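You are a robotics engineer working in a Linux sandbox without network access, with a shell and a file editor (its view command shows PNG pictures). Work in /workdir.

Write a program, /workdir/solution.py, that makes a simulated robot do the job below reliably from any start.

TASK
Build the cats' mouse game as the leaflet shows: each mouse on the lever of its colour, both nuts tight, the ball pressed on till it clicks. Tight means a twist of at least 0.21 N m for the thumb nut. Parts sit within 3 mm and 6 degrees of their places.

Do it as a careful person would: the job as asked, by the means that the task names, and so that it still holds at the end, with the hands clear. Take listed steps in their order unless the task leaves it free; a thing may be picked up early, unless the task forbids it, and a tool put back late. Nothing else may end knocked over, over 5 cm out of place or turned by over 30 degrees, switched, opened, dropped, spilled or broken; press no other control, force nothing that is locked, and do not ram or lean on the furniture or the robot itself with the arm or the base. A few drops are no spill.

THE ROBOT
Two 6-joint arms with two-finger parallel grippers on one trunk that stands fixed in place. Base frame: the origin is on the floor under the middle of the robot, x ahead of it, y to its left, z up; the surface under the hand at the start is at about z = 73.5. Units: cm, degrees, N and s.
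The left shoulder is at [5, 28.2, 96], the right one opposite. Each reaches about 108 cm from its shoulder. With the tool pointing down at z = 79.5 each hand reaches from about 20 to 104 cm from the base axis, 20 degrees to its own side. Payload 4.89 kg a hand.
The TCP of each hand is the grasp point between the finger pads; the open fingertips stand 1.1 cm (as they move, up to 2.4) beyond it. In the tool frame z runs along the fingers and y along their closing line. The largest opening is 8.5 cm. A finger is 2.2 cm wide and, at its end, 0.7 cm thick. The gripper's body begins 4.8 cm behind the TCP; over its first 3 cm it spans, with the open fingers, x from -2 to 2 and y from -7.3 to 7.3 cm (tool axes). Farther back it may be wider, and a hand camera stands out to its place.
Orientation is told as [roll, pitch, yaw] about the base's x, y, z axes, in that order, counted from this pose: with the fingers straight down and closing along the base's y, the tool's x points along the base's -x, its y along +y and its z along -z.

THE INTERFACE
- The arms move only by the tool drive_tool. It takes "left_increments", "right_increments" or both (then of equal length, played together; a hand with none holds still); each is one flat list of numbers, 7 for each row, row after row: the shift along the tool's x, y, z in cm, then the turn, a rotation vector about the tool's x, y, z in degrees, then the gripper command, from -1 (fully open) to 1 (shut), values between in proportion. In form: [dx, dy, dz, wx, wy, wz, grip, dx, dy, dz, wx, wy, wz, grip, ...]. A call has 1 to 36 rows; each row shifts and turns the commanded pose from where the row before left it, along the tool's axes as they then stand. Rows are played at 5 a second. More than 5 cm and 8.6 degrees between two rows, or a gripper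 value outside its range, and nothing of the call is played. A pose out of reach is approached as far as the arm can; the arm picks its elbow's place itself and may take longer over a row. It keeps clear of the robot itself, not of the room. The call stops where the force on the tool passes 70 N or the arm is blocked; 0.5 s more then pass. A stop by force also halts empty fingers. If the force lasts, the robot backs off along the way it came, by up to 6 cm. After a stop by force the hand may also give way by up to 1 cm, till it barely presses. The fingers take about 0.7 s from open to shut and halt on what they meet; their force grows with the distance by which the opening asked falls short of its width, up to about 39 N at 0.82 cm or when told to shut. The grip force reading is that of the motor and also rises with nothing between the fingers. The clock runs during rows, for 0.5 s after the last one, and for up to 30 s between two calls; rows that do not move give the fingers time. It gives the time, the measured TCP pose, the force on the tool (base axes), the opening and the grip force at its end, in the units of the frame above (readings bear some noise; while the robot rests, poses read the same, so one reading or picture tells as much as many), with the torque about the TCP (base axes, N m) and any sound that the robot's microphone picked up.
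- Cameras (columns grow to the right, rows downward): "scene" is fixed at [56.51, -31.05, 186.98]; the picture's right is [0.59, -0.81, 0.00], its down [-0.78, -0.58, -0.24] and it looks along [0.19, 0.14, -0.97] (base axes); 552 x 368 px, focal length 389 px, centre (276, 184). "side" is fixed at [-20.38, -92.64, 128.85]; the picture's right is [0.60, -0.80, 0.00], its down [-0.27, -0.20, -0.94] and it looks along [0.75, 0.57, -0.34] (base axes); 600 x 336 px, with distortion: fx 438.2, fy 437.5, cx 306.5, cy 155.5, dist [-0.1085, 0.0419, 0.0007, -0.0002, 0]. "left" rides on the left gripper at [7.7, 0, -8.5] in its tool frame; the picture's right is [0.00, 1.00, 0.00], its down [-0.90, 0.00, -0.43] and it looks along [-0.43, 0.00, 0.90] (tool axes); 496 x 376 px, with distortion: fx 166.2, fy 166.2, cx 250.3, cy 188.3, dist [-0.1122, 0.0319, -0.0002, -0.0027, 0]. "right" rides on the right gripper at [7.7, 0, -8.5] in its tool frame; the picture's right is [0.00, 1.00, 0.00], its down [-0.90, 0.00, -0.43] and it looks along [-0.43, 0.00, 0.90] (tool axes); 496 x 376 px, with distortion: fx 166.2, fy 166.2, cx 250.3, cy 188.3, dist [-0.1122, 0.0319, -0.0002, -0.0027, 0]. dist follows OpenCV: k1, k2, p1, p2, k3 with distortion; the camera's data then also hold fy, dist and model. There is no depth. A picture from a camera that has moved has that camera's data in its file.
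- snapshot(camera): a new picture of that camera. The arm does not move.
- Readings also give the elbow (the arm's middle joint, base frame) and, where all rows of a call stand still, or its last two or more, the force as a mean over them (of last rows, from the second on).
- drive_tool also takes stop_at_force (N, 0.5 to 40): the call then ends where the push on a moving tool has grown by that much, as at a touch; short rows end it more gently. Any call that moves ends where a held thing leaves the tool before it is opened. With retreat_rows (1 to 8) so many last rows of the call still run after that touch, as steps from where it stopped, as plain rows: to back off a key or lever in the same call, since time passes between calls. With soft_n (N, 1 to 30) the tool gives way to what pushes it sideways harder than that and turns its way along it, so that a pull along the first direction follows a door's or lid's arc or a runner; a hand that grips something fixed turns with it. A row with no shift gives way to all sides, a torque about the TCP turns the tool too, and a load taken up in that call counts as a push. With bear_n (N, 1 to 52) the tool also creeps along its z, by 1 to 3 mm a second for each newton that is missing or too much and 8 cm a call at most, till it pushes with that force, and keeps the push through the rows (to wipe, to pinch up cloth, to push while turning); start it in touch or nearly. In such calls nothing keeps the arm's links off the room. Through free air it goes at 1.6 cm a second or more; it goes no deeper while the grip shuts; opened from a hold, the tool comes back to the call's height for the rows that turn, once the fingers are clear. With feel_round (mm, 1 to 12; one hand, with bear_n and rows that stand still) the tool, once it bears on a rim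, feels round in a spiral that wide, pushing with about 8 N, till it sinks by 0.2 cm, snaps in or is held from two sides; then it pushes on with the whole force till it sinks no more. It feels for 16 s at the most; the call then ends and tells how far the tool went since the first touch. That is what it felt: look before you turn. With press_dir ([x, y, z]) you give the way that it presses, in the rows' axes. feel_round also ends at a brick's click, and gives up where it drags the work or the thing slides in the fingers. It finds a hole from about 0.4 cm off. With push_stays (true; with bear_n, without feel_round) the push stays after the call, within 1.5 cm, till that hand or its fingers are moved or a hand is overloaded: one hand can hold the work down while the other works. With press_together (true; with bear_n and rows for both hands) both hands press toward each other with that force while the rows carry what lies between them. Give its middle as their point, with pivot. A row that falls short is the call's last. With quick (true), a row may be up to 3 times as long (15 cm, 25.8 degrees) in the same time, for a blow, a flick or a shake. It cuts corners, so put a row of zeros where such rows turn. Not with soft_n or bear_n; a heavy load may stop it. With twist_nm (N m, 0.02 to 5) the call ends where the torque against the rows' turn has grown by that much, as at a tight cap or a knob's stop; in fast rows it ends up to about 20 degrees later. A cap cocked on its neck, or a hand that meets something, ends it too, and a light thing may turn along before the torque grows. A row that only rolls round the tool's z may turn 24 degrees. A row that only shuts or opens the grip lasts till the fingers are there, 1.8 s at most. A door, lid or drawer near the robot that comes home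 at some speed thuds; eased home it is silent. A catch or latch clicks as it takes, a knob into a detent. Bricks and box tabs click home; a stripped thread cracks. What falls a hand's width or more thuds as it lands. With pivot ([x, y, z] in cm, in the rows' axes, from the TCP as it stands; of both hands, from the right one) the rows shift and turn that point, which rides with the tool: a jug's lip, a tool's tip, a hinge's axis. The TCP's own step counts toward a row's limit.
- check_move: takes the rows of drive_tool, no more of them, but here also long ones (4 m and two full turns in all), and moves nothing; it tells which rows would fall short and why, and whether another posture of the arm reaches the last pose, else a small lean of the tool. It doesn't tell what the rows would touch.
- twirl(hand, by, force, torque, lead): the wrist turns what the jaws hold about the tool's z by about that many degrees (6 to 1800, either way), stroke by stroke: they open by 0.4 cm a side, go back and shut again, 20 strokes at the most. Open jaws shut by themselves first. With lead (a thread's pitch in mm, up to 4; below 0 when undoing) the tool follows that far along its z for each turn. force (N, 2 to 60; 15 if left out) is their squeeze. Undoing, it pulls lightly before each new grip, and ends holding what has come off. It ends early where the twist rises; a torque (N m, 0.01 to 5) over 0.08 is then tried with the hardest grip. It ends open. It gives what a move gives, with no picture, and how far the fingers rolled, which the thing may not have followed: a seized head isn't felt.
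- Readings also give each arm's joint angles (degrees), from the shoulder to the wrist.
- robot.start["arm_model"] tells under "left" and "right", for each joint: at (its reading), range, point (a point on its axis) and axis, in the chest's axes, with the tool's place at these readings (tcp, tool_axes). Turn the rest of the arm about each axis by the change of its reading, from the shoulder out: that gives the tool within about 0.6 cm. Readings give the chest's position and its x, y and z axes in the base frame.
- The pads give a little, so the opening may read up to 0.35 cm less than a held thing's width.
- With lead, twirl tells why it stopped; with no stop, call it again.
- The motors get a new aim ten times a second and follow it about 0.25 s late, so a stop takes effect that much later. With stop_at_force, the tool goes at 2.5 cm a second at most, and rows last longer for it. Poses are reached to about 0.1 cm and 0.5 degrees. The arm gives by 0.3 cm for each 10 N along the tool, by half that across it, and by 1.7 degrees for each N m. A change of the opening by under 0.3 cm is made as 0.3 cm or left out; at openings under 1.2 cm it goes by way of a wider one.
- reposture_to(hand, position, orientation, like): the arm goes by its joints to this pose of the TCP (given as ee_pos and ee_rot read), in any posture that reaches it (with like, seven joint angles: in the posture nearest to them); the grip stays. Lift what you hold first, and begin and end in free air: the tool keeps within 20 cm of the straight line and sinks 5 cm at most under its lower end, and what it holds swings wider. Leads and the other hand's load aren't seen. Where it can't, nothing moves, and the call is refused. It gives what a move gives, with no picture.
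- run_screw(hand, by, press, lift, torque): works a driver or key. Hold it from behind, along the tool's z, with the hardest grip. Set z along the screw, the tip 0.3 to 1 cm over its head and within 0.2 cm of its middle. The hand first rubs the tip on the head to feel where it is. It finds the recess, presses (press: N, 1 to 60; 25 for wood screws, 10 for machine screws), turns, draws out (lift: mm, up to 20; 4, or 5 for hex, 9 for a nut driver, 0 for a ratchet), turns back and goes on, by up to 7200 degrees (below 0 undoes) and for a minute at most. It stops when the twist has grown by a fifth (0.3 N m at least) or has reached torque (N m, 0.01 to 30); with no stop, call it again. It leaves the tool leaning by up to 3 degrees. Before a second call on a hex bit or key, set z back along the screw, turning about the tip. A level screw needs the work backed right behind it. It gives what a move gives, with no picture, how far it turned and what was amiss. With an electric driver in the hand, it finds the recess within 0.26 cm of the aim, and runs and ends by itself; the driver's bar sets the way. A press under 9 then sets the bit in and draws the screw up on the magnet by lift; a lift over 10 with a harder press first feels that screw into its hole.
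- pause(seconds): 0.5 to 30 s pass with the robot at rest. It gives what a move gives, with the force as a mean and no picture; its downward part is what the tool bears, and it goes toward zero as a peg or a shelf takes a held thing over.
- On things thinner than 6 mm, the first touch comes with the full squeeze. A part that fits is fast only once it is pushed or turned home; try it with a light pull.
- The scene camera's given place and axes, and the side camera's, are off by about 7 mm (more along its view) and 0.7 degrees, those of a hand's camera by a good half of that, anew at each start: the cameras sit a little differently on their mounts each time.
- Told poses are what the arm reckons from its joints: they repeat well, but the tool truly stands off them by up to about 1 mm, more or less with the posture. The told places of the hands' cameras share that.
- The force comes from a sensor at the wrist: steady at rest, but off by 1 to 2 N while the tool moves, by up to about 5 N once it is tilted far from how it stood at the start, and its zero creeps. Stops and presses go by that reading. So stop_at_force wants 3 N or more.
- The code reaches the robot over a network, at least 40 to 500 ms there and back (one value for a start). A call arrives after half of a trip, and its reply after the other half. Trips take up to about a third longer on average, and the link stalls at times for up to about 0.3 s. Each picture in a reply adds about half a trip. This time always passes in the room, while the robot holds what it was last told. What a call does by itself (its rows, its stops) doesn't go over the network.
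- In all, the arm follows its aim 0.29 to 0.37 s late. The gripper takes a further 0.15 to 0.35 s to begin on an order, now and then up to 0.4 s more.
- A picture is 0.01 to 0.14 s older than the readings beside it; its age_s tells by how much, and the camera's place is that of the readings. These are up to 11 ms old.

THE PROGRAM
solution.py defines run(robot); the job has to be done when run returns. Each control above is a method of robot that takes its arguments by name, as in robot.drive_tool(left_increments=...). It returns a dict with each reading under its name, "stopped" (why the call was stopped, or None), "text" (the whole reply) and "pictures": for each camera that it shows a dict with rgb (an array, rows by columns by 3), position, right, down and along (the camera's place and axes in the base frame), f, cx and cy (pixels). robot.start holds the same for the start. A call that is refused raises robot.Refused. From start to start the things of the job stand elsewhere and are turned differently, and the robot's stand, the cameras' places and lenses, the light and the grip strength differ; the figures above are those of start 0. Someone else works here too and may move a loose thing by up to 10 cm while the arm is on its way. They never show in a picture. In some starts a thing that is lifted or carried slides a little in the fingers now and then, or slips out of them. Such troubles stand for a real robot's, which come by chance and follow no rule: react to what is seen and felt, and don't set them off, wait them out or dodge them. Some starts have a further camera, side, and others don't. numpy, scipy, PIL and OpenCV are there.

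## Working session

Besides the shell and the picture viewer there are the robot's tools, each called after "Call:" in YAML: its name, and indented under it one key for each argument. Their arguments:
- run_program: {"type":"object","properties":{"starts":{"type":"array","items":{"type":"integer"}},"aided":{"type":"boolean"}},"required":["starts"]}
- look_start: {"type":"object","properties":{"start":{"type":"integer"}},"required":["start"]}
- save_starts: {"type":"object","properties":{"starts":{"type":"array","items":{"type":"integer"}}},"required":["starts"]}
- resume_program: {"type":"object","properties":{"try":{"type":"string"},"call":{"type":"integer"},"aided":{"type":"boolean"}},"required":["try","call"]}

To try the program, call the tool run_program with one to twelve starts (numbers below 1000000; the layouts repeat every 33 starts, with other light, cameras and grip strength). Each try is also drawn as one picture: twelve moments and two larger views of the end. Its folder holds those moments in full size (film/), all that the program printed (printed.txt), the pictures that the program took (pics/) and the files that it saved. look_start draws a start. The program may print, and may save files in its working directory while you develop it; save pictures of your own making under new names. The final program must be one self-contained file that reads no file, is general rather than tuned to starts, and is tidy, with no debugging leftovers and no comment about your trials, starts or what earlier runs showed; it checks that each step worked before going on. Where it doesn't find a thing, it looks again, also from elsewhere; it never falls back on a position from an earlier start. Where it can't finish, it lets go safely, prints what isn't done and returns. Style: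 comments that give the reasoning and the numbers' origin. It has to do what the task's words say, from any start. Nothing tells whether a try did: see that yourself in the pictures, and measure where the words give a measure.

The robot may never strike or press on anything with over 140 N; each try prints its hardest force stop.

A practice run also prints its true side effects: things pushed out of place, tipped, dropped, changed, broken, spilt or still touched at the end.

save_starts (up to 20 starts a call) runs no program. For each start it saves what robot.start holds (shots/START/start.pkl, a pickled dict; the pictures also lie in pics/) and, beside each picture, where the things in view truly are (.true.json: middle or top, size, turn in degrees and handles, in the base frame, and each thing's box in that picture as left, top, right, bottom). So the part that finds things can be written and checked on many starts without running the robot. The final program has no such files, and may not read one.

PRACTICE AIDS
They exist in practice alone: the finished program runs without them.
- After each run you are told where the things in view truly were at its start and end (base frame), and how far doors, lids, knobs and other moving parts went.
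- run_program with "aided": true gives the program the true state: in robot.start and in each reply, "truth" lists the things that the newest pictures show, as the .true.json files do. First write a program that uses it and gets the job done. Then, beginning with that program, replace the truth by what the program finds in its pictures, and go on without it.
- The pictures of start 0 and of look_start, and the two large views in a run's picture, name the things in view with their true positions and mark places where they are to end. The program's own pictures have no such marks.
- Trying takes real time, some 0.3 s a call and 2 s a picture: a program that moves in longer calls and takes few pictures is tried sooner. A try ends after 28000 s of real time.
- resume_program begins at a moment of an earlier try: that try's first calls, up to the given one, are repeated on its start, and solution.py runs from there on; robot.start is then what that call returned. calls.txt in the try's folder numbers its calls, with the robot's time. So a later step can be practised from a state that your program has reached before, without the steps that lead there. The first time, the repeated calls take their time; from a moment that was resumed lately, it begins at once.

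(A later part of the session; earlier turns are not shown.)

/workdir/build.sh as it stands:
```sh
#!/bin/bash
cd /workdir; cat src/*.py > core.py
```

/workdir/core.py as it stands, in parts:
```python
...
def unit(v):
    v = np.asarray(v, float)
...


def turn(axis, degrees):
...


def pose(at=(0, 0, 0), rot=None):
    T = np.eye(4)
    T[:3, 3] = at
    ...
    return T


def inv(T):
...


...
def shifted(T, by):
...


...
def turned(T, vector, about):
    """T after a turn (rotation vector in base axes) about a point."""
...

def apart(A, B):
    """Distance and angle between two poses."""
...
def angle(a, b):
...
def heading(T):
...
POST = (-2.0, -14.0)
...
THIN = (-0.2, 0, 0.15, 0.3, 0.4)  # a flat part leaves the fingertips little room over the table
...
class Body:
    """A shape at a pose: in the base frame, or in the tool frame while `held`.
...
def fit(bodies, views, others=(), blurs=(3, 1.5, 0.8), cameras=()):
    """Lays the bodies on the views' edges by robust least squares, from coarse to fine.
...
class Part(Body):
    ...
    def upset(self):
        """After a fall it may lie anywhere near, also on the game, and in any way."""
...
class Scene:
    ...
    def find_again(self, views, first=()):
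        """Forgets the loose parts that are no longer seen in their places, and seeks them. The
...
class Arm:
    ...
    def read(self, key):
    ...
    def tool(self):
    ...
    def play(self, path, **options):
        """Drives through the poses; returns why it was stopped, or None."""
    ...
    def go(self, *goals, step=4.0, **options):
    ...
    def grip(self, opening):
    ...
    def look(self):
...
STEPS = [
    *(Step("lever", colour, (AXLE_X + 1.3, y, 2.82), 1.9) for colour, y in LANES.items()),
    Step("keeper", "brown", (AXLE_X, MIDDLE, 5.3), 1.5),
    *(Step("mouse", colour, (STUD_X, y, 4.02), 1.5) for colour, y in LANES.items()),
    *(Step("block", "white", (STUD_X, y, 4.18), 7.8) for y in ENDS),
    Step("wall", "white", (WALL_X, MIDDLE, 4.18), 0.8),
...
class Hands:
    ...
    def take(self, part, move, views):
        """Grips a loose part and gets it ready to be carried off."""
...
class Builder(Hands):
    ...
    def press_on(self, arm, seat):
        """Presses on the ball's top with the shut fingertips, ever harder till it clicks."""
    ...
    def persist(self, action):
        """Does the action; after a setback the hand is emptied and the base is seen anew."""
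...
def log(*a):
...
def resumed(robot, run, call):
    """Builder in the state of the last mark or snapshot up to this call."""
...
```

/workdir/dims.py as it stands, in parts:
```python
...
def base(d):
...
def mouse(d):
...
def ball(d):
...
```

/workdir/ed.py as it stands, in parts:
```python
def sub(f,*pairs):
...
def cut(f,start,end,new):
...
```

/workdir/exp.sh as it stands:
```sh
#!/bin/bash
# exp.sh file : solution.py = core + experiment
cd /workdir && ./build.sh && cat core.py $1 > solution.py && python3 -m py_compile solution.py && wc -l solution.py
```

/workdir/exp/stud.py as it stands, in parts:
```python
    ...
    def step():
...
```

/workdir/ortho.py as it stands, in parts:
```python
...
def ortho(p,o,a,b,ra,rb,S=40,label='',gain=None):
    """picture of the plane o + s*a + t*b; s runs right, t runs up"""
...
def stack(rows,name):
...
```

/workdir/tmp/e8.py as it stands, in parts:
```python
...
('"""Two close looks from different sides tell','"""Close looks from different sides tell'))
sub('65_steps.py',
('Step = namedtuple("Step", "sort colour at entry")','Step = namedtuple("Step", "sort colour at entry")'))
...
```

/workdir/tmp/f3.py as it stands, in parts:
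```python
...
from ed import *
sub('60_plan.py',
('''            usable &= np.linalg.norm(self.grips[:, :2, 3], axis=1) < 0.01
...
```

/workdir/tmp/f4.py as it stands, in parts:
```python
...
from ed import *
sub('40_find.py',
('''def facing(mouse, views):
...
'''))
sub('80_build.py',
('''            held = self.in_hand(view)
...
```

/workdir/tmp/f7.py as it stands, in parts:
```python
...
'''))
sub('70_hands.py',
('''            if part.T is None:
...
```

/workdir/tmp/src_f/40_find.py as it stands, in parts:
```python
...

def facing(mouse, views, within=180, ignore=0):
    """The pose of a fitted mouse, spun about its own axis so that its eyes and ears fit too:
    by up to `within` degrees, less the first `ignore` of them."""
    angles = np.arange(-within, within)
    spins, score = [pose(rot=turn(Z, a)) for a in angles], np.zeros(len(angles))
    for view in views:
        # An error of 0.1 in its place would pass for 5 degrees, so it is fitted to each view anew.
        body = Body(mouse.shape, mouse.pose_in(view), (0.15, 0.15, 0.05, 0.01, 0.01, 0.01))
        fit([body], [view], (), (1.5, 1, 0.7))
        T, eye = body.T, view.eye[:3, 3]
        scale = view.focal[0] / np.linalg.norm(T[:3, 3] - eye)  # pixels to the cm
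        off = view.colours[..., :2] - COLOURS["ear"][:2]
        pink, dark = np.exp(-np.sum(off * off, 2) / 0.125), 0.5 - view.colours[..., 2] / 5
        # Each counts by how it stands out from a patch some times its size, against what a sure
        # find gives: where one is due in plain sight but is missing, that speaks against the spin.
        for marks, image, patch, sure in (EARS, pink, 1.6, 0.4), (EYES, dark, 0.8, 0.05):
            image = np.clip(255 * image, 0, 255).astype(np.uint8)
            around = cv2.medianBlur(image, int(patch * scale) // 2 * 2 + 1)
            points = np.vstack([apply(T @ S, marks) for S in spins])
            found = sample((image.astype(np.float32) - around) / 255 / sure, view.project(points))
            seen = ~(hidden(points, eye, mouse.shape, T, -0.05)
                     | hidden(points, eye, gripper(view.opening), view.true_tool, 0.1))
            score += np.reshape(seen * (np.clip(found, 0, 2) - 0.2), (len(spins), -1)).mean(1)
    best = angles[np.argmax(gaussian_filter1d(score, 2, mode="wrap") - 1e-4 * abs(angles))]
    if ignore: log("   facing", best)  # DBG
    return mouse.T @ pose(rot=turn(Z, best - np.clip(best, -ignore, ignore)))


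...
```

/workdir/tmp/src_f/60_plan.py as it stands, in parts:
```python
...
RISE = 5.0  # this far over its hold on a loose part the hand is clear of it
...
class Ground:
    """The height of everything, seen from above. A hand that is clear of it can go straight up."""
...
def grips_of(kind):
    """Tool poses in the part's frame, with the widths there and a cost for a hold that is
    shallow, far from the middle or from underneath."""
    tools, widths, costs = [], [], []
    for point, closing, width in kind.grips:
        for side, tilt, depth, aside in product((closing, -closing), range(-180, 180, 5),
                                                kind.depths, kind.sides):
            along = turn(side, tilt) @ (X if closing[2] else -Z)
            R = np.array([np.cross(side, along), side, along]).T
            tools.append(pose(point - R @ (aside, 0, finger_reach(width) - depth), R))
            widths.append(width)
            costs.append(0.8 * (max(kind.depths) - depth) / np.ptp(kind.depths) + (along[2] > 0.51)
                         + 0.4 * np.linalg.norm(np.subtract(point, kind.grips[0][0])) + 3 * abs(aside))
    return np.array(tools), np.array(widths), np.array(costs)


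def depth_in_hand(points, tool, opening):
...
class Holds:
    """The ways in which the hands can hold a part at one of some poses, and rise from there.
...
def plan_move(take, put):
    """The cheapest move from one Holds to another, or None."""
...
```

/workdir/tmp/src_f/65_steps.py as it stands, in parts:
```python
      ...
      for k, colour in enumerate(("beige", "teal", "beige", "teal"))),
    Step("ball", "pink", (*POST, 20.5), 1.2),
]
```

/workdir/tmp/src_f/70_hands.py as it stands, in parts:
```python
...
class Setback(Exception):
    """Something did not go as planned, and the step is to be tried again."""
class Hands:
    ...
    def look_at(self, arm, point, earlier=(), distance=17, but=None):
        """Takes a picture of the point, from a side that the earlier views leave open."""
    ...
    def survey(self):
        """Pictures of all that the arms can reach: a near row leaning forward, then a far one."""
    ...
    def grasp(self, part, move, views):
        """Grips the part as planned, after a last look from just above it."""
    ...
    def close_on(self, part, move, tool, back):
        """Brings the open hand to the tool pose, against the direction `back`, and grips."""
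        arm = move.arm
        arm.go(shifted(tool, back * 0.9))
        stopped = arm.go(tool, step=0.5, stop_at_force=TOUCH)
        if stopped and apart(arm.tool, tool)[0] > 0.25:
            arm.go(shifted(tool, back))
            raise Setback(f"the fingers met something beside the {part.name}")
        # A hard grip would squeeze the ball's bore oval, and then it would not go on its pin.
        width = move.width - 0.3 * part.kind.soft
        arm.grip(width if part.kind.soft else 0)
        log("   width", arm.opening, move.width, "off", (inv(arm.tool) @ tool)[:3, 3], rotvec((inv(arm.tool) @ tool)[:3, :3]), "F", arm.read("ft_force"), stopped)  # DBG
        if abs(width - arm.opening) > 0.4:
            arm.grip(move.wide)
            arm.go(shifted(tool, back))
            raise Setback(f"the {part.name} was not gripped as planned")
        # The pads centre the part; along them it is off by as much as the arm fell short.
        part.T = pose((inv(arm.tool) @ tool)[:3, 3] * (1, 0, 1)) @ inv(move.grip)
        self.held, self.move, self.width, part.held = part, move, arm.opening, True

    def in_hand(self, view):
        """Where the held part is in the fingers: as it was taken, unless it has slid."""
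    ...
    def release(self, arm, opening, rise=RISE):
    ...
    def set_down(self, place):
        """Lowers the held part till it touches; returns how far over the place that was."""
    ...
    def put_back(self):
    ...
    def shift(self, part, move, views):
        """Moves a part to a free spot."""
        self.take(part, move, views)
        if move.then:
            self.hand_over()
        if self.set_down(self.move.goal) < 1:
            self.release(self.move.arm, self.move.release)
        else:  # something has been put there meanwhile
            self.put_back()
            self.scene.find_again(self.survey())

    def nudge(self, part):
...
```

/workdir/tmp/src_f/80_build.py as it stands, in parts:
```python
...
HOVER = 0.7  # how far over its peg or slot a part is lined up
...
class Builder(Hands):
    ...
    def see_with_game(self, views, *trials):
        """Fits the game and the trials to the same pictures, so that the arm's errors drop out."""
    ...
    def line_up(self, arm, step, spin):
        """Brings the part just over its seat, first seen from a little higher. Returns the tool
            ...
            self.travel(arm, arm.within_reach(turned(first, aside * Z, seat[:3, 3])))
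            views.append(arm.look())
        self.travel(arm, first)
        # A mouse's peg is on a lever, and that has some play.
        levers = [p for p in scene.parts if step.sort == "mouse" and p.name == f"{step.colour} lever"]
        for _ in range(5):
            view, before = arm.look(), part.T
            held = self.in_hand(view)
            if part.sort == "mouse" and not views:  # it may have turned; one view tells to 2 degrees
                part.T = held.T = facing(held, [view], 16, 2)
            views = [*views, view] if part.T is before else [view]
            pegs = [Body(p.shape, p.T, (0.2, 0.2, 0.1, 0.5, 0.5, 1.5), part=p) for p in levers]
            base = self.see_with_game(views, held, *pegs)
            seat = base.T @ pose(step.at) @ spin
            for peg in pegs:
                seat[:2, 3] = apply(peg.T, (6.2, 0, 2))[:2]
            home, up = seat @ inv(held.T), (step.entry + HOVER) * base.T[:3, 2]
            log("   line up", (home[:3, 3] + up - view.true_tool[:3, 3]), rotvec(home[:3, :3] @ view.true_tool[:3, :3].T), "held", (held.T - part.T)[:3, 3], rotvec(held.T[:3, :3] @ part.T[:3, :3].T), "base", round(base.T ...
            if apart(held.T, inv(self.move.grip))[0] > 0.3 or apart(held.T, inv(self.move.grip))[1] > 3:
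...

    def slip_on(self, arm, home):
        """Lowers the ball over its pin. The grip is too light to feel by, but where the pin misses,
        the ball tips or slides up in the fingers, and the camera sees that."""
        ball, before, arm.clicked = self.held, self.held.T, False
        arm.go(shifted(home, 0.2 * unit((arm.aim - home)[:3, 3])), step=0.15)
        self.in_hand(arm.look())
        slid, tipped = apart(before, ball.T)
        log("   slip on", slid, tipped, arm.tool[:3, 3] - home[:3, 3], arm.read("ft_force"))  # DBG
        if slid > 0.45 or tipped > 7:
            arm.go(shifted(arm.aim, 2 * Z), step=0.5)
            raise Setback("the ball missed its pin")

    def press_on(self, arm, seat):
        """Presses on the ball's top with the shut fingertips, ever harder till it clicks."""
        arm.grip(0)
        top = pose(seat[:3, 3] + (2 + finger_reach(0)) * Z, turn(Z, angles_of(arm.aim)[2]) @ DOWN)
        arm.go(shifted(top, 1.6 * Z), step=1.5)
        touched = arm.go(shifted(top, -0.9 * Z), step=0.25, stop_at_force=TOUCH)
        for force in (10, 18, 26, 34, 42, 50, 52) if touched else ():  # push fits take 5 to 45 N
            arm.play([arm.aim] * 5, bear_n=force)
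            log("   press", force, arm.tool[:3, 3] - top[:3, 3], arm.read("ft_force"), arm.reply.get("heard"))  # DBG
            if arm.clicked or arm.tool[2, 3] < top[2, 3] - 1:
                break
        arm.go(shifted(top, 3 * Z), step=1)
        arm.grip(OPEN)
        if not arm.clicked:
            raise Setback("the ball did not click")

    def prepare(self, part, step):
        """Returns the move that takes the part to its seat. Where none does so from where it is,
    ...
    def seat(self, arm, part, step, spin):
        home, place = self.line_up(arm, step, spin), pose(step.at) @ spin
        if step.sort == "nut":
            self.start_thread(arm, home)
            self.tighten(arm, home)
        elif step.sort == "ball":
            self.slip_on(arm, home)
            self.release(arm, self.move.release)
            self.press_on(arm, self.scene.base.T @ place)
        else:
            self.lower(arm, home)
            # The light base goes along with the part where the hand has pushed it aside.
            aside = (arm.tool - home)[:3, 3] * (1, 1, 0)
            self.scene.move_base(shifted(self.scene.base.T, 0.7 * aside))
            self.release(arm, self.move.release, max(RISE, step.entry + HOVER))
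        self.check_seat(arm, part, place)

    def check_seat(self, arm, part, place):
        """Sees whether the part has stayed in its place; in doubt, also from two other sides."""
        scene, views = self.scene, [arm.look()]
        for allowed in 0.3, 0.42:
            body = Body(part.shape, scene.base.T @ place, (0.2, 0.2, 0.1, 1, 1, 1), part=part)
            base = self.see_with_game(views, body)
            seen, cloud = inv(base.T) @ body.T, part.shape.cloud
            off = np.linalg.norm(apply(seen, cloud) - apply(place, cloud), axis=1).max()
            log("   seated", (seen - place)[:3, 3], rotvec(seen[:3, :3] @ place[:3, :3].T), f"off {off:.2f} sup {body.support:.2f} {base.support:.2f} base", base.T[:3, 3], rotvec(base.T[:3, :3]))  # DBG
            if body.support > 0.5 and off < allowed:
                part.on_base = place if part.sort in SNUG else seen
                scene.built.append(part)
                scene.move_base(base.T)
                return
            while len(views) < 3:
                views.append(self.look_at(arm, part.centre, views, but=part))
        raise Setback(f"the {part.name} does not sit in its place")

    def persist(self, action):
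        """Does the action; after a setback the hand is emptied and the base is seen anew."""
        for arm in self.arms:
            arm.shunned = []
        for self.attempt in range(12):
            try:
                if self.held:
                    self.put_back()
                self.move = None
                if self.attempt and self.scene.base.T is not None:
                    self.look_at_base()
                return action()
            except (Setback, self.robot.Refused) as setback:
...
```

```bash
cd /workdir; python3 - <<'E'
from ed import *
sub('70_hands.py',
('''        arm.grip(width if part.kind.soft else 0)
''','''        arm.grip(width if part.kind.soft else 0)
        for _ in range(3):  # now and then the jaws overshoot by a mm or two
            if part.kind.soft and arm.opening < width - 0.05:
                arm.grip(move.width + 0.5)
                arm.grip(width)
'''),
('''        if self.set_down(self.move.goal) < 1:
            self.release(self.move.arm, self.move.release)
        else:  # something has been put there meanwhile
            self.put_back()
            self.scene.find_again(self.survey())
''','''        if self.set_down(self.move.goal) > 1:  # it has slid, or something was put there meanwhile
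            self.put_back()
            self.scene.find_again(self.survey())
            raise Setback(f"the {part.name} could not be set down")
        self.release(self.move.arm, self.move.release)
'''))
sub('60_plan.py',
('''            costs.append(0.8 * (max(kind.depths) - depth) / np.ptp(kind.depths) + (along[2] > 0.51)
                         + 0.4 * np.linalg.norm(np.subtract(point, kind.grips[0][0])) + 3 * abs(aside))
''','''            costs.append(0.8 * (max(kind.depths) - depth) / np.ptp(kind.depths)
                         + 2 * (depth == THIN[0])  # so shallow, the pads may ride up the bevel
                         + 0.4 * np.linalg.norm(np.subtract(point, kind.grips[0][0]))
                         + 3 * abs(aside) + (along[2] > 0.51))
'''))
sub('40_find.py',
('''def facing(mouse, views, within=180, ignore=0):
    """The pose of a fitted mouse, spun about its own axis so that its eyes and ears fit too:
    by up to `within` degrees, less the first `ignore` of them."""''',
'''def facing(mouse, views, within=180):
    """The pose of a fitted mouse, spun about its own axis by up to `within` degrees so that its
    eyes and ears fit too."""'''),
('''    best = angles[np.argmax(gaussian_filter1d(score, 2, mode="wrap") - 1e-4 * abs(angles))]
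    if ignore: log("   facing", best)  # DBG
    return mouse.T @ pose(rot=turn(Z, best - np.clip(best, -ignore, ignore)))
''','''    return mouse.T @ spins[np.argmax(gaussian_filter1d(score, 2, mode="wrap") - 1e-4 * abs(angles))]
'''))
sub('80_build.py',
('''            if part.sort == "mouse" and not views:  # it may have turned; one view tells to 2 degrees
                part.T = held.T = facing(held, [view], 16, 2)
''',''),
('''            self.release(arm, self.move.release, max(RISE, step.entry + HOVER))
        self.check_seat(arm, part, place)
''','''            self.release(arm, self.move.release, max(RISE, step.entry + HOVER))
        if step.sort == "mouse":
            self.face_front(arm, part)
        self.check_seat(arm, part, place)

    def face_front(self, arm, mouse):
        """A mouse may turn as it is carried. Seen from three sides, its turn shows to about 1.5
        degrees; where that may be near the 6 allowed, it is turned back on its peg."""
        scene = self.scene

        def off(T):
            return heading(inv(scene.base.T) @ T)

        for _ in range(3):
            views = [arm.look()]
            while len(views) < 3:
                views.append(self.look_at(arm, mouse.centre, views, but=mouse))
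            body = Body(mouse.shape, mouse.T, (0.2, 0.2, 0.1, 1, 1, 1), part=mouse)
            self.see_with_game(views, body)
            mouse.T = facing(body, views, 25)
            log("   facing", mouse.colour, round(off(mouse.T), 1), round(body.support, 2), [round(off(facing(body, [v], 25))) for v in views])  # DBG
            if abs(off(mouse.T)) < 3.5 or body.support < 0.5:
                break
            holds = Holds([arm], mouse.kind, [mouse.T], Ground(scene, mouse))
            move = plan_move(holds, holds)
            if not move:
                raise Setback(f"the {mouse.name} cannot be turned on its peg")
            self.grasp(mouse, move, views)
            log("   twist", round(off(arm.tool @ mouse.T), 1))  # DBG
            arm.go(turned(arm.aim, -off(arm.tool @ mouse.T) * Z, (arm.aim @ mouse.T)[:3, 3]))
            self.release(arm, move.wide)
            mouse.missed = 0
'''))
cut('80_build.py','    def slip_on','    def press_on','''    def slip_on(self, arm, home):
        """Lowers the ball over its pin. The grip is too light to feel by, but where the pin rubs
        or misses, the ball slides up in the fingers, and the camera sees that."""
        ball, up, arm.clicked = self.held, unit((arm.aim - home)[:3, 3]), False

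        def depth(view):
            """Where along the fingers it is. Squeezed, it looks farther off than it is, so only
            the direction in which it is seen counts."""
            body = Body(ball.shape, ball.T, (0.5, 0.1, 0.5, 0.5, 8, 0.5), held=True)
            fit([body], [view], (), (8, 5, 3, 2, 1))
            eye = (inv(view.true_tool) @ view.eye)[:3, 3]
            ray = body.T[:3, 3] - eye
            return eye[2] + ray[2] * (ball.T[0, 3] - eye[0]) / ray[0]

        before, first, slid = ball.T, depth(arm.look()), 0
        for _ in range(3):
            arm.go(shifted(home, (0.15 - max(slid, 0)) * up), step=0.15)
            view = arm.look()
            slid = first - depth(view)
            height = (arm.tool - home)[:3, 3] @ up + slid  # on the pin's tip it would be 1
            log("   slip on", round(slid, 2), round(height, 2), arm.tool[:3, 3] - home[:3, 3], arm.read("ft_force"), arm.reply["stopped"])  # DBG
            if height < 0.45 or slid > 0.7:
                break
        self.in_hand(view)
        if height > 0.55 or apart(before, ball.T)[1] > 9:
            arm.go(shifted(arm.aim, 2 * Z), step=0.5)
            raise Setback("the ball missed its pin")

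''')
E
./build.sh; python3 -c "import core"; cat exp/ball5.py | head -40; grep -h "" runs/029*/log.txt 2>/dev/null | cut -c1-200 | head -40
```

```text
@guarded
def run(robot):
    b, st = resumed(robot, '028_start14', 628)
    arm = b.arms[1]; arm.asked = 3.7; R = turn(Z, -31) @ DOWN
    ball = b.held
    for dx, dy in (0,0),(0.1,0),(0,0.1),(-0.1,0),(0,-0.1),(0.2,0),(0,0.2),(-0.2,0),(0,-0.2),(0,0),(0.3,0),(0,0.3),(0,-0.3),(-0.3,0),(0,0):
        at = np.array((76.6+dx, -21.92+dy, 0))
        arm.go(pose(at + 97.9*Z, R), pose(at + 97.2*Z, R), pose(at + 97.2*Z, R), step=0.4)
        arm.play([arm.aim]*3); f0 = arm.read("ft_force"); p0 = arm.tool[:3,3]
        out = []
        for z in 96.6, 96.2:
            arm.go(pose(at + z*Z, R), step=0.15); arm.play([arm.aim]*3)
            out += [arm.tool[:3,3] - (76.6, -21.92, z), arm.read("ft_force") - f0]
        v = arm.look(); seen = Body(ball.shape, ball.T, SLID, True, ball); fit([seen], [v], (), (5, 3, 2, 1))
        print(dx, dy, *out, "seen", seen.T[:3,3], rotvec(seen.T[:3,:3] @ ball.T[:3,:3].T), round(seen.support,2), arm.opening)
        arm.go(pose(at + 97.9*Z, R), step=0.3)
```

```bash
cd /workdir; cat > exp/ball8.py <<'E'
@guarded
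def run(robot):
    b, st = resumed(robot, '040_start96', 624)
    arm = b.arms[1]; ball = b.held; b.last = ball
    home = shifted(arm.aim, -1.9 * b.scene.base.T[:3, 2])
    b.slip_on(arm, home)
    b.release(arm, b.move.release)
    b.press_on(arm, b.scene.base.T @ pose(STEPS[-1].at))
    b.check_seat(arm, ball, pose(STEPS[-1].at))
    print("ok")
E
./exp.sh exp/ball8.py
```

```text
2491 solution.py
```

Call:
resume_program:
  try: "040_start96"
  call: 624
  aided: true

```text
start 96: the program ran to its end; ended at 1835 s after 17 calls; force stops 0; side effects: none; picture: runs/043_start96/film.png
truly, at the start (base frame, cm): beech base middle [93.7, -3.0, 83.8], turned -90.0 degrees; red lever middle [96.0, 28.8, 75.7], turned -90.0 degrees; red mouse middle [67.7, -11.3, 74.8], turned -93.0 degrees; yellow lever middle [96.0, 21.3, 75.7], turned -90.0 degrees; yellow mouse middle [90.8, 41.8, 76.6], turned 168.0 degrees; green lever middle [82.8, -27.7, 75.7], turned 85.0 degrees; green mouse middle [83.2, -33.3, 76.6], turned -90.0 degrees; blue lever middle [96.0, -34.8, 75.7], turned -90.0 degrees; blue mouse middle [69.3, 29.8, 75.7], turned 16.0 degrees; keeper bar middle [93.0, 36.5, 75.0], turned 0.0 degrees; back wall middle [93.0, -42.5, 77.1], turned 0.0 degrees; side block middle [67.9, 18.1, 76.2], turned 31.0 degrees; side block middle [70.0, 3.1, 76.2], turned 176.0 degrees; cheese lid middle [77.1, -3.6, 75.0], turned -90.0 degrees; beige sisal drum middle [73.6, 45.7, 75.5], turned -72.0 degrees; teal sisal drum middle [69.0, -20.4, 76.0], turned -66.0 degrees
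truly, at the end (base frame, cm): beech base middle [77.1, -2.9, 83.7], turned -91.0 degrees; red lever middle [75.6, 9.0, 78.5], turned -90.0 degrees; red mouse middle [81.7, 8.9, 80.7], turned -91.0 degrees; yellow lever middle [75.6, 4.0, 78.5], turned -91.0 degrees; yellow mouse middle [81.7, 3.9, 80.7], turned -90.0 degrees; green lever middle [75.5, -0.9, 78.5], turned -91.0 degrees; green mouse middle [81.6, -1.1, 80.7], turned -89.0 degrees; blue lever middle [75.5, -5.9, 78.5], turned -91.0 degrees; blue mouse middle [81.6, -6.0, 80.7], turned -89.0 degrees; keeper bar middle [74.1, 1.6, 79.5], turned -91.0 degrees; back wall middle [85.9, 1.5, 78.7], turned 89.0 degrees; side block middle [81.8, 12.9, 78.6], turned 90.0 degrees; side block middle [81.6, -9.8, 78.6], turned 90.0 degrees; cheese lid middle [81.7, 1.6, 81.9], turned -90.0 degrees; beige sisal drum middle [74.9, -16.9, 85.8], turned 138.0 degrees; teal sisal drum middle [74.9, -16.9, 81.8], turned -52.0 degrees
ok
```

```bash
cd /workdir; cut -c1-220 runs/043_start96/log.txt; cat > exp/ball9.py <<'E'
@guarded
def run(robot):
    b, st = resumed(robot, '040_start96', 624)
    arm = b.arms[1]; ball = b.held; b.last = ball
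    arm.go(shifted(arm.aim, 0.3 * Y))
    home = shifted(arm.aim, -1.9 * b.scene.base.T[:3, 2])
    todo = [lambda: (b.slip_on(arm, home), print("NOT CAUGHT"), exit())]
    b.move0 = b.move
    try: todo[0]()
    except Setback as s: print(s)
    ball.upset()
    b.persist(b.build_next)
    print("ok", len(b.scene.built))
E
./exp.sh exp/ball9.py
```

```text
[627]    slip on 0.24 0.62 [-0.05  0.03  0.38] [1.3 0.7 0.4] stopped in row 12 (right hand): the held thing left the tool; the commanded pose is now the measured one
[629]    slip on 0.4 0.49 [ 0.02 -0.01  0.09] [-0.2  0.3  2.9] None
[631]    slip on 0.5 0.14 [-0.01 -0.   -0.36] [ 0.8  0.3 -0.1] None
[637]    press 10 [ 0.07  0.02 -0.19] [0.2 0.8 9.4] None
[638]    press 18 [ 0.04  0.01 -0.32] [-0.6  0.5 17.2] snap
[641]    seated [ 0.06 -0.05 -0.26] [ 0.23 -0.58 -0.1 ] off 0.29 sup 0.93 0.80 base [77.11 -2.96 74.49] [-0.4  -0.8  -0.56]
2494 solution.py
```

Call:
resume_program:
  try: "040_start96"
  call: 624
  aided: true

```text
start 96: the program ran to its end; ended at 1817 s after 8 calls; force stops 0; side effects: mg ball is still touched; picture: runs/044_start96/film.png
truly, at the start (base frame, cm): beech base middle [93.7, -3.0, 83.8], turned -90.0 degrees; red lever middle [96.0, 28.8, 75.7], turned -90.0 degrees; red mouse middle [67.7, -11.3, 74.8], turned -93.0 degrees; yellow lever middle [96.0, 21.3, 75.7], turned -90.0 degrees; yellow mouse middle [90.8, 41.8, 76.6], turned 168.0 degrees; green lever middle [82.8, -27.7, 75.7], turned 85.0 degrees; green mouse middle [83.2, -33.3, 76.6], turned -90.0 degrees; blue lever middle [96.0, -34.8, 75.7], turned -90.0 degrees; blue mouse middle [69.3, 29.8, 75.7], turned 16.0 degrees; keeper bar middle [93.0, 36.5, 75.0], turned 0.0 degrees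; back wall middle [93.0, -42.5, 77.1], turned 0.0 degrees; side block middle [67.9, 18.1, 76.2], turned 31.0 degrees; side block middle [70.0, 3.1, 76.2], turned 176.0 degrees; cheese lid middle [77.1, -3.6, 75.0], turned -90.0 degrees; beige sisal drum middle [73.6, 45.7, 75.5], turned -72.0 degrees; teal sisal drum middle [69.0, -20.4, 76.0], turned -66.0 degrees
truly, at the end (base frame, cm): beech base middle [77.1, -2.9, 83.7], turned -91.0 degrees; red lever middle [75.6, 9.0, 78.5], turned -90.0 degrees; red mouse middle [81.7, 8.9, 80.7], turned -91.0 degrees; yellow lever middle [75.6, 4.0, 78.5], turned -91.0 degrees; yellow mouse middle [81.7, 3.9, 80.7], turned -90.0 degrees; green lever middle [75.5, -0.9, 78.5], turned -91.0 degrees; green mouse middle [81.6, -1.1, 80.7], turned -89.0 degrees; blue lever middle [75.5, -5.9, 78.5], turned -91.0 degrees; blue mouse middle [81.6, -6.0, 80.7], turned -89.0 degrees; keeper bar middle [74.1, 1.6, 79.5], turned -91.0 degrees; back wall middle [85.9, 1.5, 78.7], turned 89.0 degrees; side block middle [81.8, 12.9, 78.6], turned 90.0 degrees; side block middle [81.6, -9.8, 78.6], turned 90.0 degrees; cheese lid middle [81.7, 1.6, 81.9], turned -90.0 degrees; beige sisal drum middle [74.9, -16.9, 85.8], turned 138.0 degrees; teal sisal drum middle [74.9, -16.9, 81.8], turned -52.0 degrees
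NOT CAUGHT
```

```bash
cd /workdir; cut -c1-220 runs/044_start96/log.txt; for r in runs/03[3-8]* runs/040*; do grep -A8 "press [0-9]* .*snap" $r/log.txt | grep seated | head -2| cut -c1-100; done; python3 - <<'E'
from lg import *
import ortho,glob
ns=sorted(int(f.split('/')[-1][:-4]) for f in glob.glob('runs/044_start96/views/*.png'))
ims=[cv2.resize(cv2.imread(f'runs/044_start96/views/{n}.png')[150:275,200:300],None,fx=4,fy=4,interpolation=cv2.INTER_CUBIC) for n in ns]
ortho.stack([ims],'a')
E
```

```text
[628]    slip on 0.26 0.71 [-0.06  0.07  0.45] [ 0.5  0.3 -0.3] stopped in row 12 (right hand): the held thing left the tool; the commanded pose is now the measured one
[630]    slip on 0.53 0.6 [0.05 0.08 0.07] [-0.2  2.2  3.7] None
[632]    slip on 0.74 0.16 [ 0.04 -0.07 -0.58] [ 1.6  1.6 -0.3] None
[748]    seated [ 0.   -0.02 -0.21] [-0.14 -0.01  0.03] off 0.21 sup 0.80 0.67 base [76.6  -3.17 74.
[603]    seated [ 0.   -0.05 -0.1 ] [-0.14 -0.51 -0.07] off 0.13 sup 0.93 0.69 base [ 80.93 -13.23  
[609]    seated [-0.15  0.   -0.19] [ 0.06 -0.78 -0.04] off 0.27 sup 0.95 0.70 base [ 82.21 -18.02  
[600]    seated [-0.04  0.01 -0.13] [-0.08 -0.55 -0.11] off 0.15 sup 0.92 0.69 base [ 81.94 -18.27  
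[591]    seated [ 0.03 -0.08 -0.16] [-0.09 -0.54 -0.04] off 0.20 sup 0.92 0.72 base [ 80.65 -13.13  
[671]    seated [-0.02 -0.02 -0.18] [ 0.31 -0.44  0.01] off 0.20 sup 0.93 0.71 base [ 82.06 -18.06  
[649]    seated [-0.08  0.02 -0.19] [ 0.22 -0.63 -0.07] off 0.23 sup 0.88 0.66 base [ 80.83 -13.26  
[759]    seated [ 0.09 -0.04 -0.19] [ 0.04 -0.49  0.02] off 0.24 sup 0.94 0.80 base [77.86 -2.83 74.
[647]    seated [-0.13  0.01 -0.18] [ 0.32 -0.48  0.01] off 0.24 sup 0.94 0.67 base [ 82.01 -18.3   
[667]    seated [ 0.01  0.03 -0.03] [ 0.05 -0.15  0.01] off 0.05 sup 0.94 0.74 base [ 80.1  -13.27  
[663]    seated [ 0.1   0.04 -0.21] [-0.2  -0.53 -0.01] off 0.26 sup 0.91 0.74 base [79.59  1.93 74.
[719]    seated [-0.15 -0.05 -0.24] [ 0.54 -0.84 -0.  ] off 0.32 sup 0.92 0.67 base [77.94 -8.05 74.
[723]    seated [-0.11 -0.04 -0.13] [ 0.12 -0.72  0.06] off 0.20 sup 0.79 0.73 base [77.93 -8.04 74.
[646]    seated [ 0.09 -0.02 -0.18] [ 0.04 -0.37  0.02] off 0.21 sup 0.94 0.75 base [78.21 -8.11 74.
[738]    seated [-0.08 -0.12 -0.3 ] [ 0.46 -0.97 -0.04] off 0.37 sup 0.87 0.68 base [77.24 -3.12 74.
[742]    seated [ 0.03 -0.07 -0.29] [-0.36  0.2   0.1 ] off 0.32 sup 0.75 0.70 base [77.32 -3.11 74.
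[606]    seated [ 0.04 -0.03 -0.18] [ 0.25 -0.26 -0.06] off 0.20 sup 0.90 0.73 base [ 81.75 -18.01  
[763]    seated [-0.1   0.01 -0.13] [ 0.18 -0.74 -0.  ] off 0.19 sup 0.92 0.70 base [78.16 -8.09 74.
[742]    seated [ 0.05 -0.03 -0.14] [-0.13 -0.72 -0.05] off 0.18 sup 0.92 0.75 base [78.22 -8.   74.
[693]    seated [ 0.02 -0.09 -0.27] [ 0.37 -0.6  -0.01] off 0.31 sup 0.91 0.71 base [78.18 -8.31 74.
[697]    seated [ 0.01 -0.09 -0.18] [ 0.36 -0.3   0.01] off 0.22 sup 0.82 0.73 base [78.28 -8.3  74.
[627]    seated [-0.06  0.02 -0.19] [ 0.26 -0.93  0.03] off 0.24 sup 0.91 0.68 base [79.44  1.81 74.
[827]    seated [-0.14  0.   -0.06] [ 0.06 -0.69  0.05] off 0.18 sup 0.88 0.69 base [78.31 -9.74 74.
[624]    seated [ 0.04  0.02 -0.13] [ 0.1  -0.64  0.14] off 0.17 sup 0.90 0.71 base [79.7   1.98 74.
[696]    seated [-0.05 -0.04 -0.2 ] [ 0.14 -0.7  -0.07] off 0.23 sup 0.91 0.71 base [ 81.63 -18.26  
[723]    seated [ 0.02 -0.07 -0.25] [-0.14 -1.04  0.02] off 0.29 sup 0.91 0.75 base [78.21 -0.54 74.
[633]    seated [-0.   -0.07 -0.24] [ 0.28 -0.74  0.  ] off 0.28 sup 0.89 0.73 base [77.98 -8.1  74.
[667]    seated [-0.   -0.06 -0.3 ] [ 0.3   0.19 -0.04] off 0.31 sup 0.78 0.70 base [79.75  1.91 74.
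[671]    seated [ 0.01 -0.04 -0.2 ] [ 0.38 -0.63  0.  ] off 0.23 sup 0.83 0.70 base [79.78  1.85 74.
[576]    seated [-0.02 -0.03 -0.26] [ 0.41 -0.7  -0.05] off 0.29 sup 0.86 0.69 base [78.02 -8.21 74.
```

View /workdir/tmp/a.png

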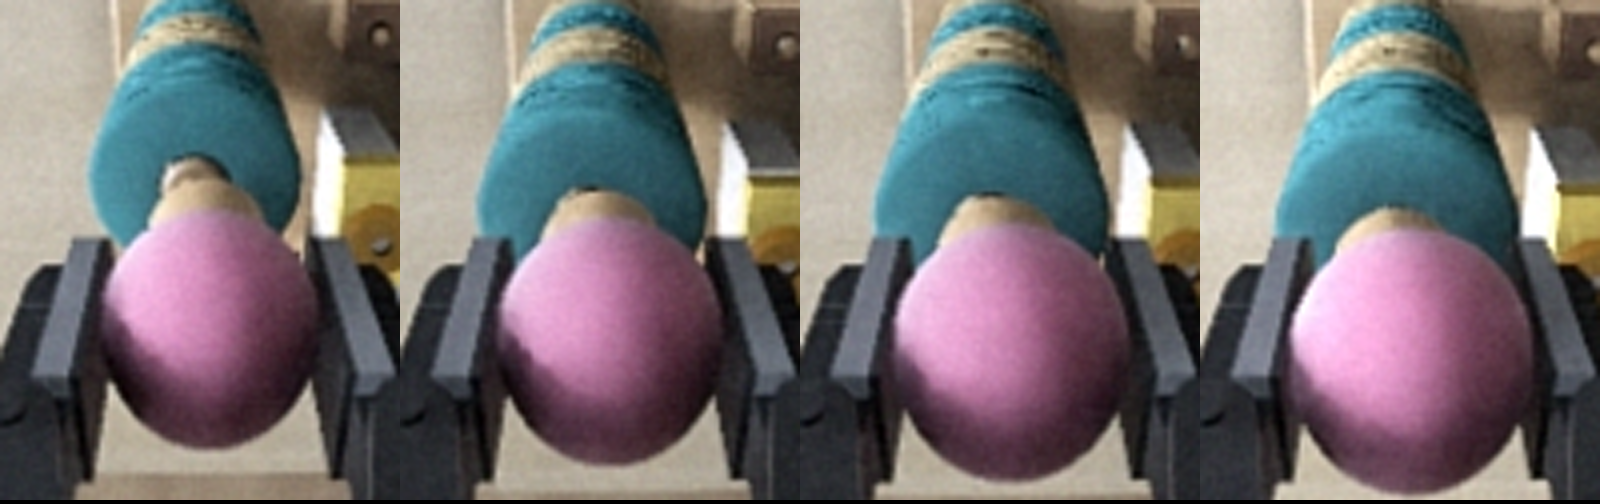

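```bash
cd /workdir; python3 - <<'E'
from ed import *
sub('65_steps.py',('(*POST, 20.5), 1.2)','(*POST, 20.3), 1.4)'))
cut('80_build.py','    def slip_on','    def press_on','''    def slip_on(self, arm, home):
        """Lowers the ball over its pin. The grip is too light to feel by, but where the pin rubs
        or misses, the ball slides up or tips in the fingers, and the camera sees that."""
        ball, up, arm.clicked = self.held, unit((arm.aim - home)[:3, 3]), False

        def seen(view):
            """How far along the fingers it is, and its axis. Squeezed, it looks farther off than
            it is, so only the direction in which it is seen counts."""
            body = Body(ball.shape, ball.T, (0.5, 0.1, 0.5, 0.5, 8, 0.5), held=True)
            fit([body], [view], (), (8, 5, 3, 2, 1))
            eye = (inv(view.true_tool) @ view.eye)[:3, 3]
            ray = body.T[:3, 3] - eye
            return eye[2] + ray[2] * (ball.T[0, 3] - eye[0]) / ray[0], body.T[:3, 2]

        (first, upright), slid = seen(arm.look()), 0
        for _ in range(3):
            arm.go(shifted(home, (0.35 - slid) * up), step=0.15)  # the click comes at 0.15
            view = arm.look()
            depth, axis = seen(view)
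            slid = max(1.25 * (first - depth), 0)  # it shows a fifth too small
            log("   slip on", round(slid, 2), round((arm.tool - home)[:3, 3] @ up + slid, 2), round(angle(axis, upright), 1), arm.tool[:3, 3] - home[:3, 3], arm.read("ft_force"), bool(arm.reply["stopped"]))  # DBG
            if slid > 1.2 or angle(axis, upright) > 10:
                break
            if (arm.tool - home)[:3, 3] @ up + slid < 0.7:  # on the pin's tip it would be 1.1
                return self.in_hand(view)
        arm.go(shifted(arm.aim, 2.5 * Z), step=0.5)
        self.in_hand(arm.look())
        raise Setback("the ball missed its pin")

''')
sub('80_build.py',
('shifted(top, 1.6 * Z), step=1.5','shifted(top, 1.8 * Z), step=1.5'),
('shifted(top, -0.9 * Z), step=0.25','shifted(top, -0.7 * Z), step=0.25'),
('top[2, 3] - 1:','top[2, 3] - 0.8:'))
E
cat > exp/ball9.py <<'E'
@guarded
def run(robot):
    b, st = resumed(robot, '040_start96', 624)
    arm = b.arms[1]; ball = b.held; b.last = ball; step = STEPS[-1]
    home = shifted(arm.aim, -2.1 * b.scene.base.T[:3, 2])
    for off in 0.55 * Y, 0.45 * X, -0.45 * X, 0.3 * X, -0.3 * X, -0.4 * Y:
        arm.go(shifted(arm.aim, off)); log("=== off", off)
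        try:
            b.slip_on(arm, shifted(home, off)); log("NOT CAUGHT"); 
            f = arm.read("ft_force"); arm.go(shifted(arm.aim, 0.4 * Y)); arm.play([arm.aim] * 3); g = arm.read("ft_force")
            arm.go(shifted(arm.aim, -0.8 * Y)); arm.play([arm.aim] * 3); log("wiggle", g - f, arm.read("ft_force") - f)
            arm.go(shifted(arm.aim, 0.4 * Y))
            arm.go(shifted(arm.aim, 2.5 * Z), step=0.5); b.in_hand(arm.look())
        except Setback as s: log(s)
        b.put_back()
        move, views = b.prepare(ball, step); b.take(ball, move, views); arm = move.arm
        spin = inv(b.scene.base.T @ pose(step.at)) @ move.goal
        home = b.line_up(arm, step, spin)
    b.slip_on(arm, home)
    b.release(arm, b.move.release)
    b.press_on(arm, b.scene.base.T @ pose(STEPS[-1].at))
    b.check_seat(arm, ball, pose(STEPS[-1].at))
    print("ok")
E
./exp.sh exp/ball9.py
```

```text
2505 solution.py
```

Call:
resume_program:
  try: "040_start96"
  call: 624
  aided: true

```text
start 96: the program ran to its end; ended at 1892 s after 46 calls; force stops 0; side effects: none; picture: runs/045_start96/film.png
truly, at the start (base frame, cm): beech base middle [93.7, -3.0, 83.8], turned -90.0 degrees; red lever middle [96.0, 28.8, 75.7], turned -90.0 degrees; red mouse middle [67.7, -11.3, 74.8], turned -93.0 degrees; yellow lever middle [96.0, 21.3, 75.7], turned -90.0 degrees; yellow mouse middle [90.8, 41.8, 76.6], turned 168.0 degrees; green lever middle [82.8, -27.7, 75.7], turned 85.0 degrees; green mouse middle [83.2, -33.3, 76.6], turned -90.0 degrees; blue lever middle [96.0, -34.8, 75.7], turned -90.0 degrees; blue mouse middle [69.3, 29.8, 75.7], turned 16.0 degrees; keeper bar middle [93.0, 36.5, 75.0], turned 0.0 degrees; back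 wall middle [93.0, -42.5, 77.1], turned 0.0 degrees; side block middle [67.9, 18.1, 76.2], turned 31.0 degrees; side block middle [70.0, 3.1, 76.2], turned 176.0 degrees; cheese lid middle [77.1, -3.6, 75.0], turned -90.0 degrees; beige sisal drum middle [73.6, 45.7, 75.5], turned -72.0 degrees; teal sisal drum middle [69.0, -20.4, 76.0], turned -66.0 degrees
truly, at the end (base frame, cm): beech base middle [77.4, -4.9, 83.7], turned -86.0 degrees; red lever middle [74.9, 6.9, 78.5], turned -86.0 degrees; red mouse middle [81.0, 7.3, 80.7], turned -87.0 degrees; yellow lever middle [75.3, 1.9, 78.5], turned -87.0 degrees; yellow mouse middle [81.4, 2.3, 80.7], turned -86.0 degrees; green lever middle [75.6, -3.0, 78.5], turned -86.0 degrees; green mouse middle [81.7, -2.7, 80.7], turned -85.0 degrees; blue lever middle [76.0, -8.0, 78.5], turned -86.0 degrees; blue mouse middle [82.1, -7.6, 80.7], turned -85.0 degrees; keeper bar middle [74.1, -0.6, 79.6], turned -86.0 degrees; back wall middle [85.8, 0.2, 78.7], turned 94.0 degrees; side block middle [80.8, 11.2, 78.6], turned 94.0 degrees; side block middle [82.4, -11.4, 78.6], turned 94.0 degrees; cheese lid middle [81.6, 0.0, 82.0], turned -86.0 degrees; beige sisal drum middle [76.3, -19.0, 85.8], turned 142.0 degrees; teal sisal drum middle [76.3, -19.0, 81.8], turned -48.0 degrees
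Traceback (most recent call last):
  File "solution.py", line 2457, in run
    try: f(robot)
         ~^^^^^^^
  File "solution.py", line 2498, in run
    move, views = b.prepare(ball, step); b.take(ball, move, views); arm = move.arm
                  ~~~~~~~~~^^^^^^^^^^^^
  File "solution.py", line 2212, in prepare
    views, take = self.holds_on(part)
                  ~~~~~~~~~~~~~^^^^^^
  File "solution.py", line 1952, in holds_on
    views = self.inspect(part)
  File "solution.py", line 1772, in inspect
    raise Setback(f"the {part.name} was not found")
<run_path>.Setback: the pink ball was not found
```

```bash
cd /workdir; cut -c1-220 runs/045_start96/log.txt; python3 lg.py 045_start96 625 645 50; python3 - <<'E'
from lg import *
import ortho,glob
ns=sorted(int(f.split('/')[-1][:-4]) for f in glob.glob('runs/045_start96/views/*.png'))
print(ns)
ims=[cv2.resize(cv2.imread(f'runs/045_start96/views/{n}.png')[120:300,170:330],None,fx=2.4,fy=2.4,interpolation=cv2.INTER_CUBIC) for n in ns[:8]]
ortho.stack([ims[:4],ims[4:]],'a')
E
```

```text
[625] === off [0.   0.55 0.  ]
[628]    slip on 0.94 1.28 2.9 [-0.01  0.02  0.34] [1.1 2.3 1.5] True
[630]    slip on 1.4 0.94 5.9 [ 0.01 -0.03 -0.46] [1.  0.3 2.6] False
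[632] the ball missed its pin
[634]    set down [-0.    0.05 -0.56] False
[670] base [77.4  -3.73 74.49] [-1.5  -1.79  3.67] [0.51 0.35 0.33 0.32 0.35 0.34]
625 drive r 1 [ 0.    0.55 -0.01  0.    0.   -0.  ] {} t1807.5 [ 74.72 -16.29  97.74] [-0.6  0.7 -0.4] w 3.55 F [ 1.4  0.3 -0.8]  
626 snap right
627 drive r 12 [-0.04  0.01  1.75  0.    0.   -0.  ] {} t1811.4 [ 74.71 -16.27  95.98] [-0.5  0.8 -0.3] w 3.55 F [1.1 2.3 1.5] stopped in row 12 (right hand): the held thing lef 
628 snap right
629 drive r 7 [-0.03 -0.01  0.93  0.1  -0.1   0.1 ] {} t1814.4 [ 74.73 -16.32  95.18] [-0.6  0.7 -0.4] w 3.55 F [1.  0.3 2.6]  
630 snap right
631 drive r 6 [ 0.03 -0.03 -2.5   0.    0.   -0.  ] {} t1817.2 [ 74.71 -16.26  97.56] [-0.6  0.7 -0.4] w 3.84 F [ 0.7  0.5 -1.2]  
632 snap right
633 drive r 14 [-12.09 -14.76  14.5   -0.6   -0.69  -0.4 ] {} t1822.0 [ 86.68 -31.06  83.06] [-0.3  0.2 -0.2] w 3.68 F [ 0.8  0.4 -0.5]  
634 drive r 12 [-0.   0.   5.6  0.   0.   0. ] {'stop_at_force': 4} t1825.4 [ 86.74 -31.05  77.5 ] [-0.3  0.1 -0.2] w 3.68 F [ 0.6  0.8 -0.3]  
635 drive r 2 [0. 0. 0. 0. 0. 0.] {} t1827.2 [ 86.74 -31.05  77.5 ] [ 0.2  0.  -0.2] w 5.57 F [ 0.9  0.4 -0.1]  
636 drive r 4 [ 0. -0. -5. -0.  0. -0.] {} t1829.1 [ 86.72 -31.05  82.42] [ 0.2 -0.1 -0.2] w 5.57 F [ 1.1  0.8 -0.5]  
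637 drive r 4 [ 1.71  0.04  0.53 -0.   -0.01  0.  ] {} t1831.8 [ 85.   -31.03  81.91] [ 0.2  0.  -0.2] w 8.51 F [ 0.8  0.8 -0.3]  
638 snap right
639 drive r 16 [ -0.17   2.4   -0.14   0.     0.   120.  ] {} t1836.7 [ 87.54 -29.59  82.06] [   0.    -0.1 -120. ] w 8.51 F [ 0.8  0.9 -0.9]  
640 snap right
641 drive r 21 [   2.63  -35.22  -23.94    0.      0.   -120.  ] {} t1843.0 [ 47.97 -46.   105.97] [ 0.  -0.4  0.2] w 8.51 F [ 0.8  1.2 -0.8]  
642 drive l 9 [-18.83  -7.    10.65  -0.23 -12.    -0.28] {} t1846.7 [68.08 39.02 96.97] [ -0.1 -11.9   0.3] w 8.51 F [0.4 1.4 0.2]  
643 snap left
644 drive l 8 [  0.  -18.5   0.    0.    0.    0. ] {} t1849.9 [68.02 20.53 97.01] [  0.  -12.    0.3] w 8.51 F [1.3 2.  0.2]  
645 snap left
[626, 628, 630, 632, 638, 640, 643, 645, 647, 649, 651, 653, 655, 658, 660, 662, 664, 666, 668, 670]
```

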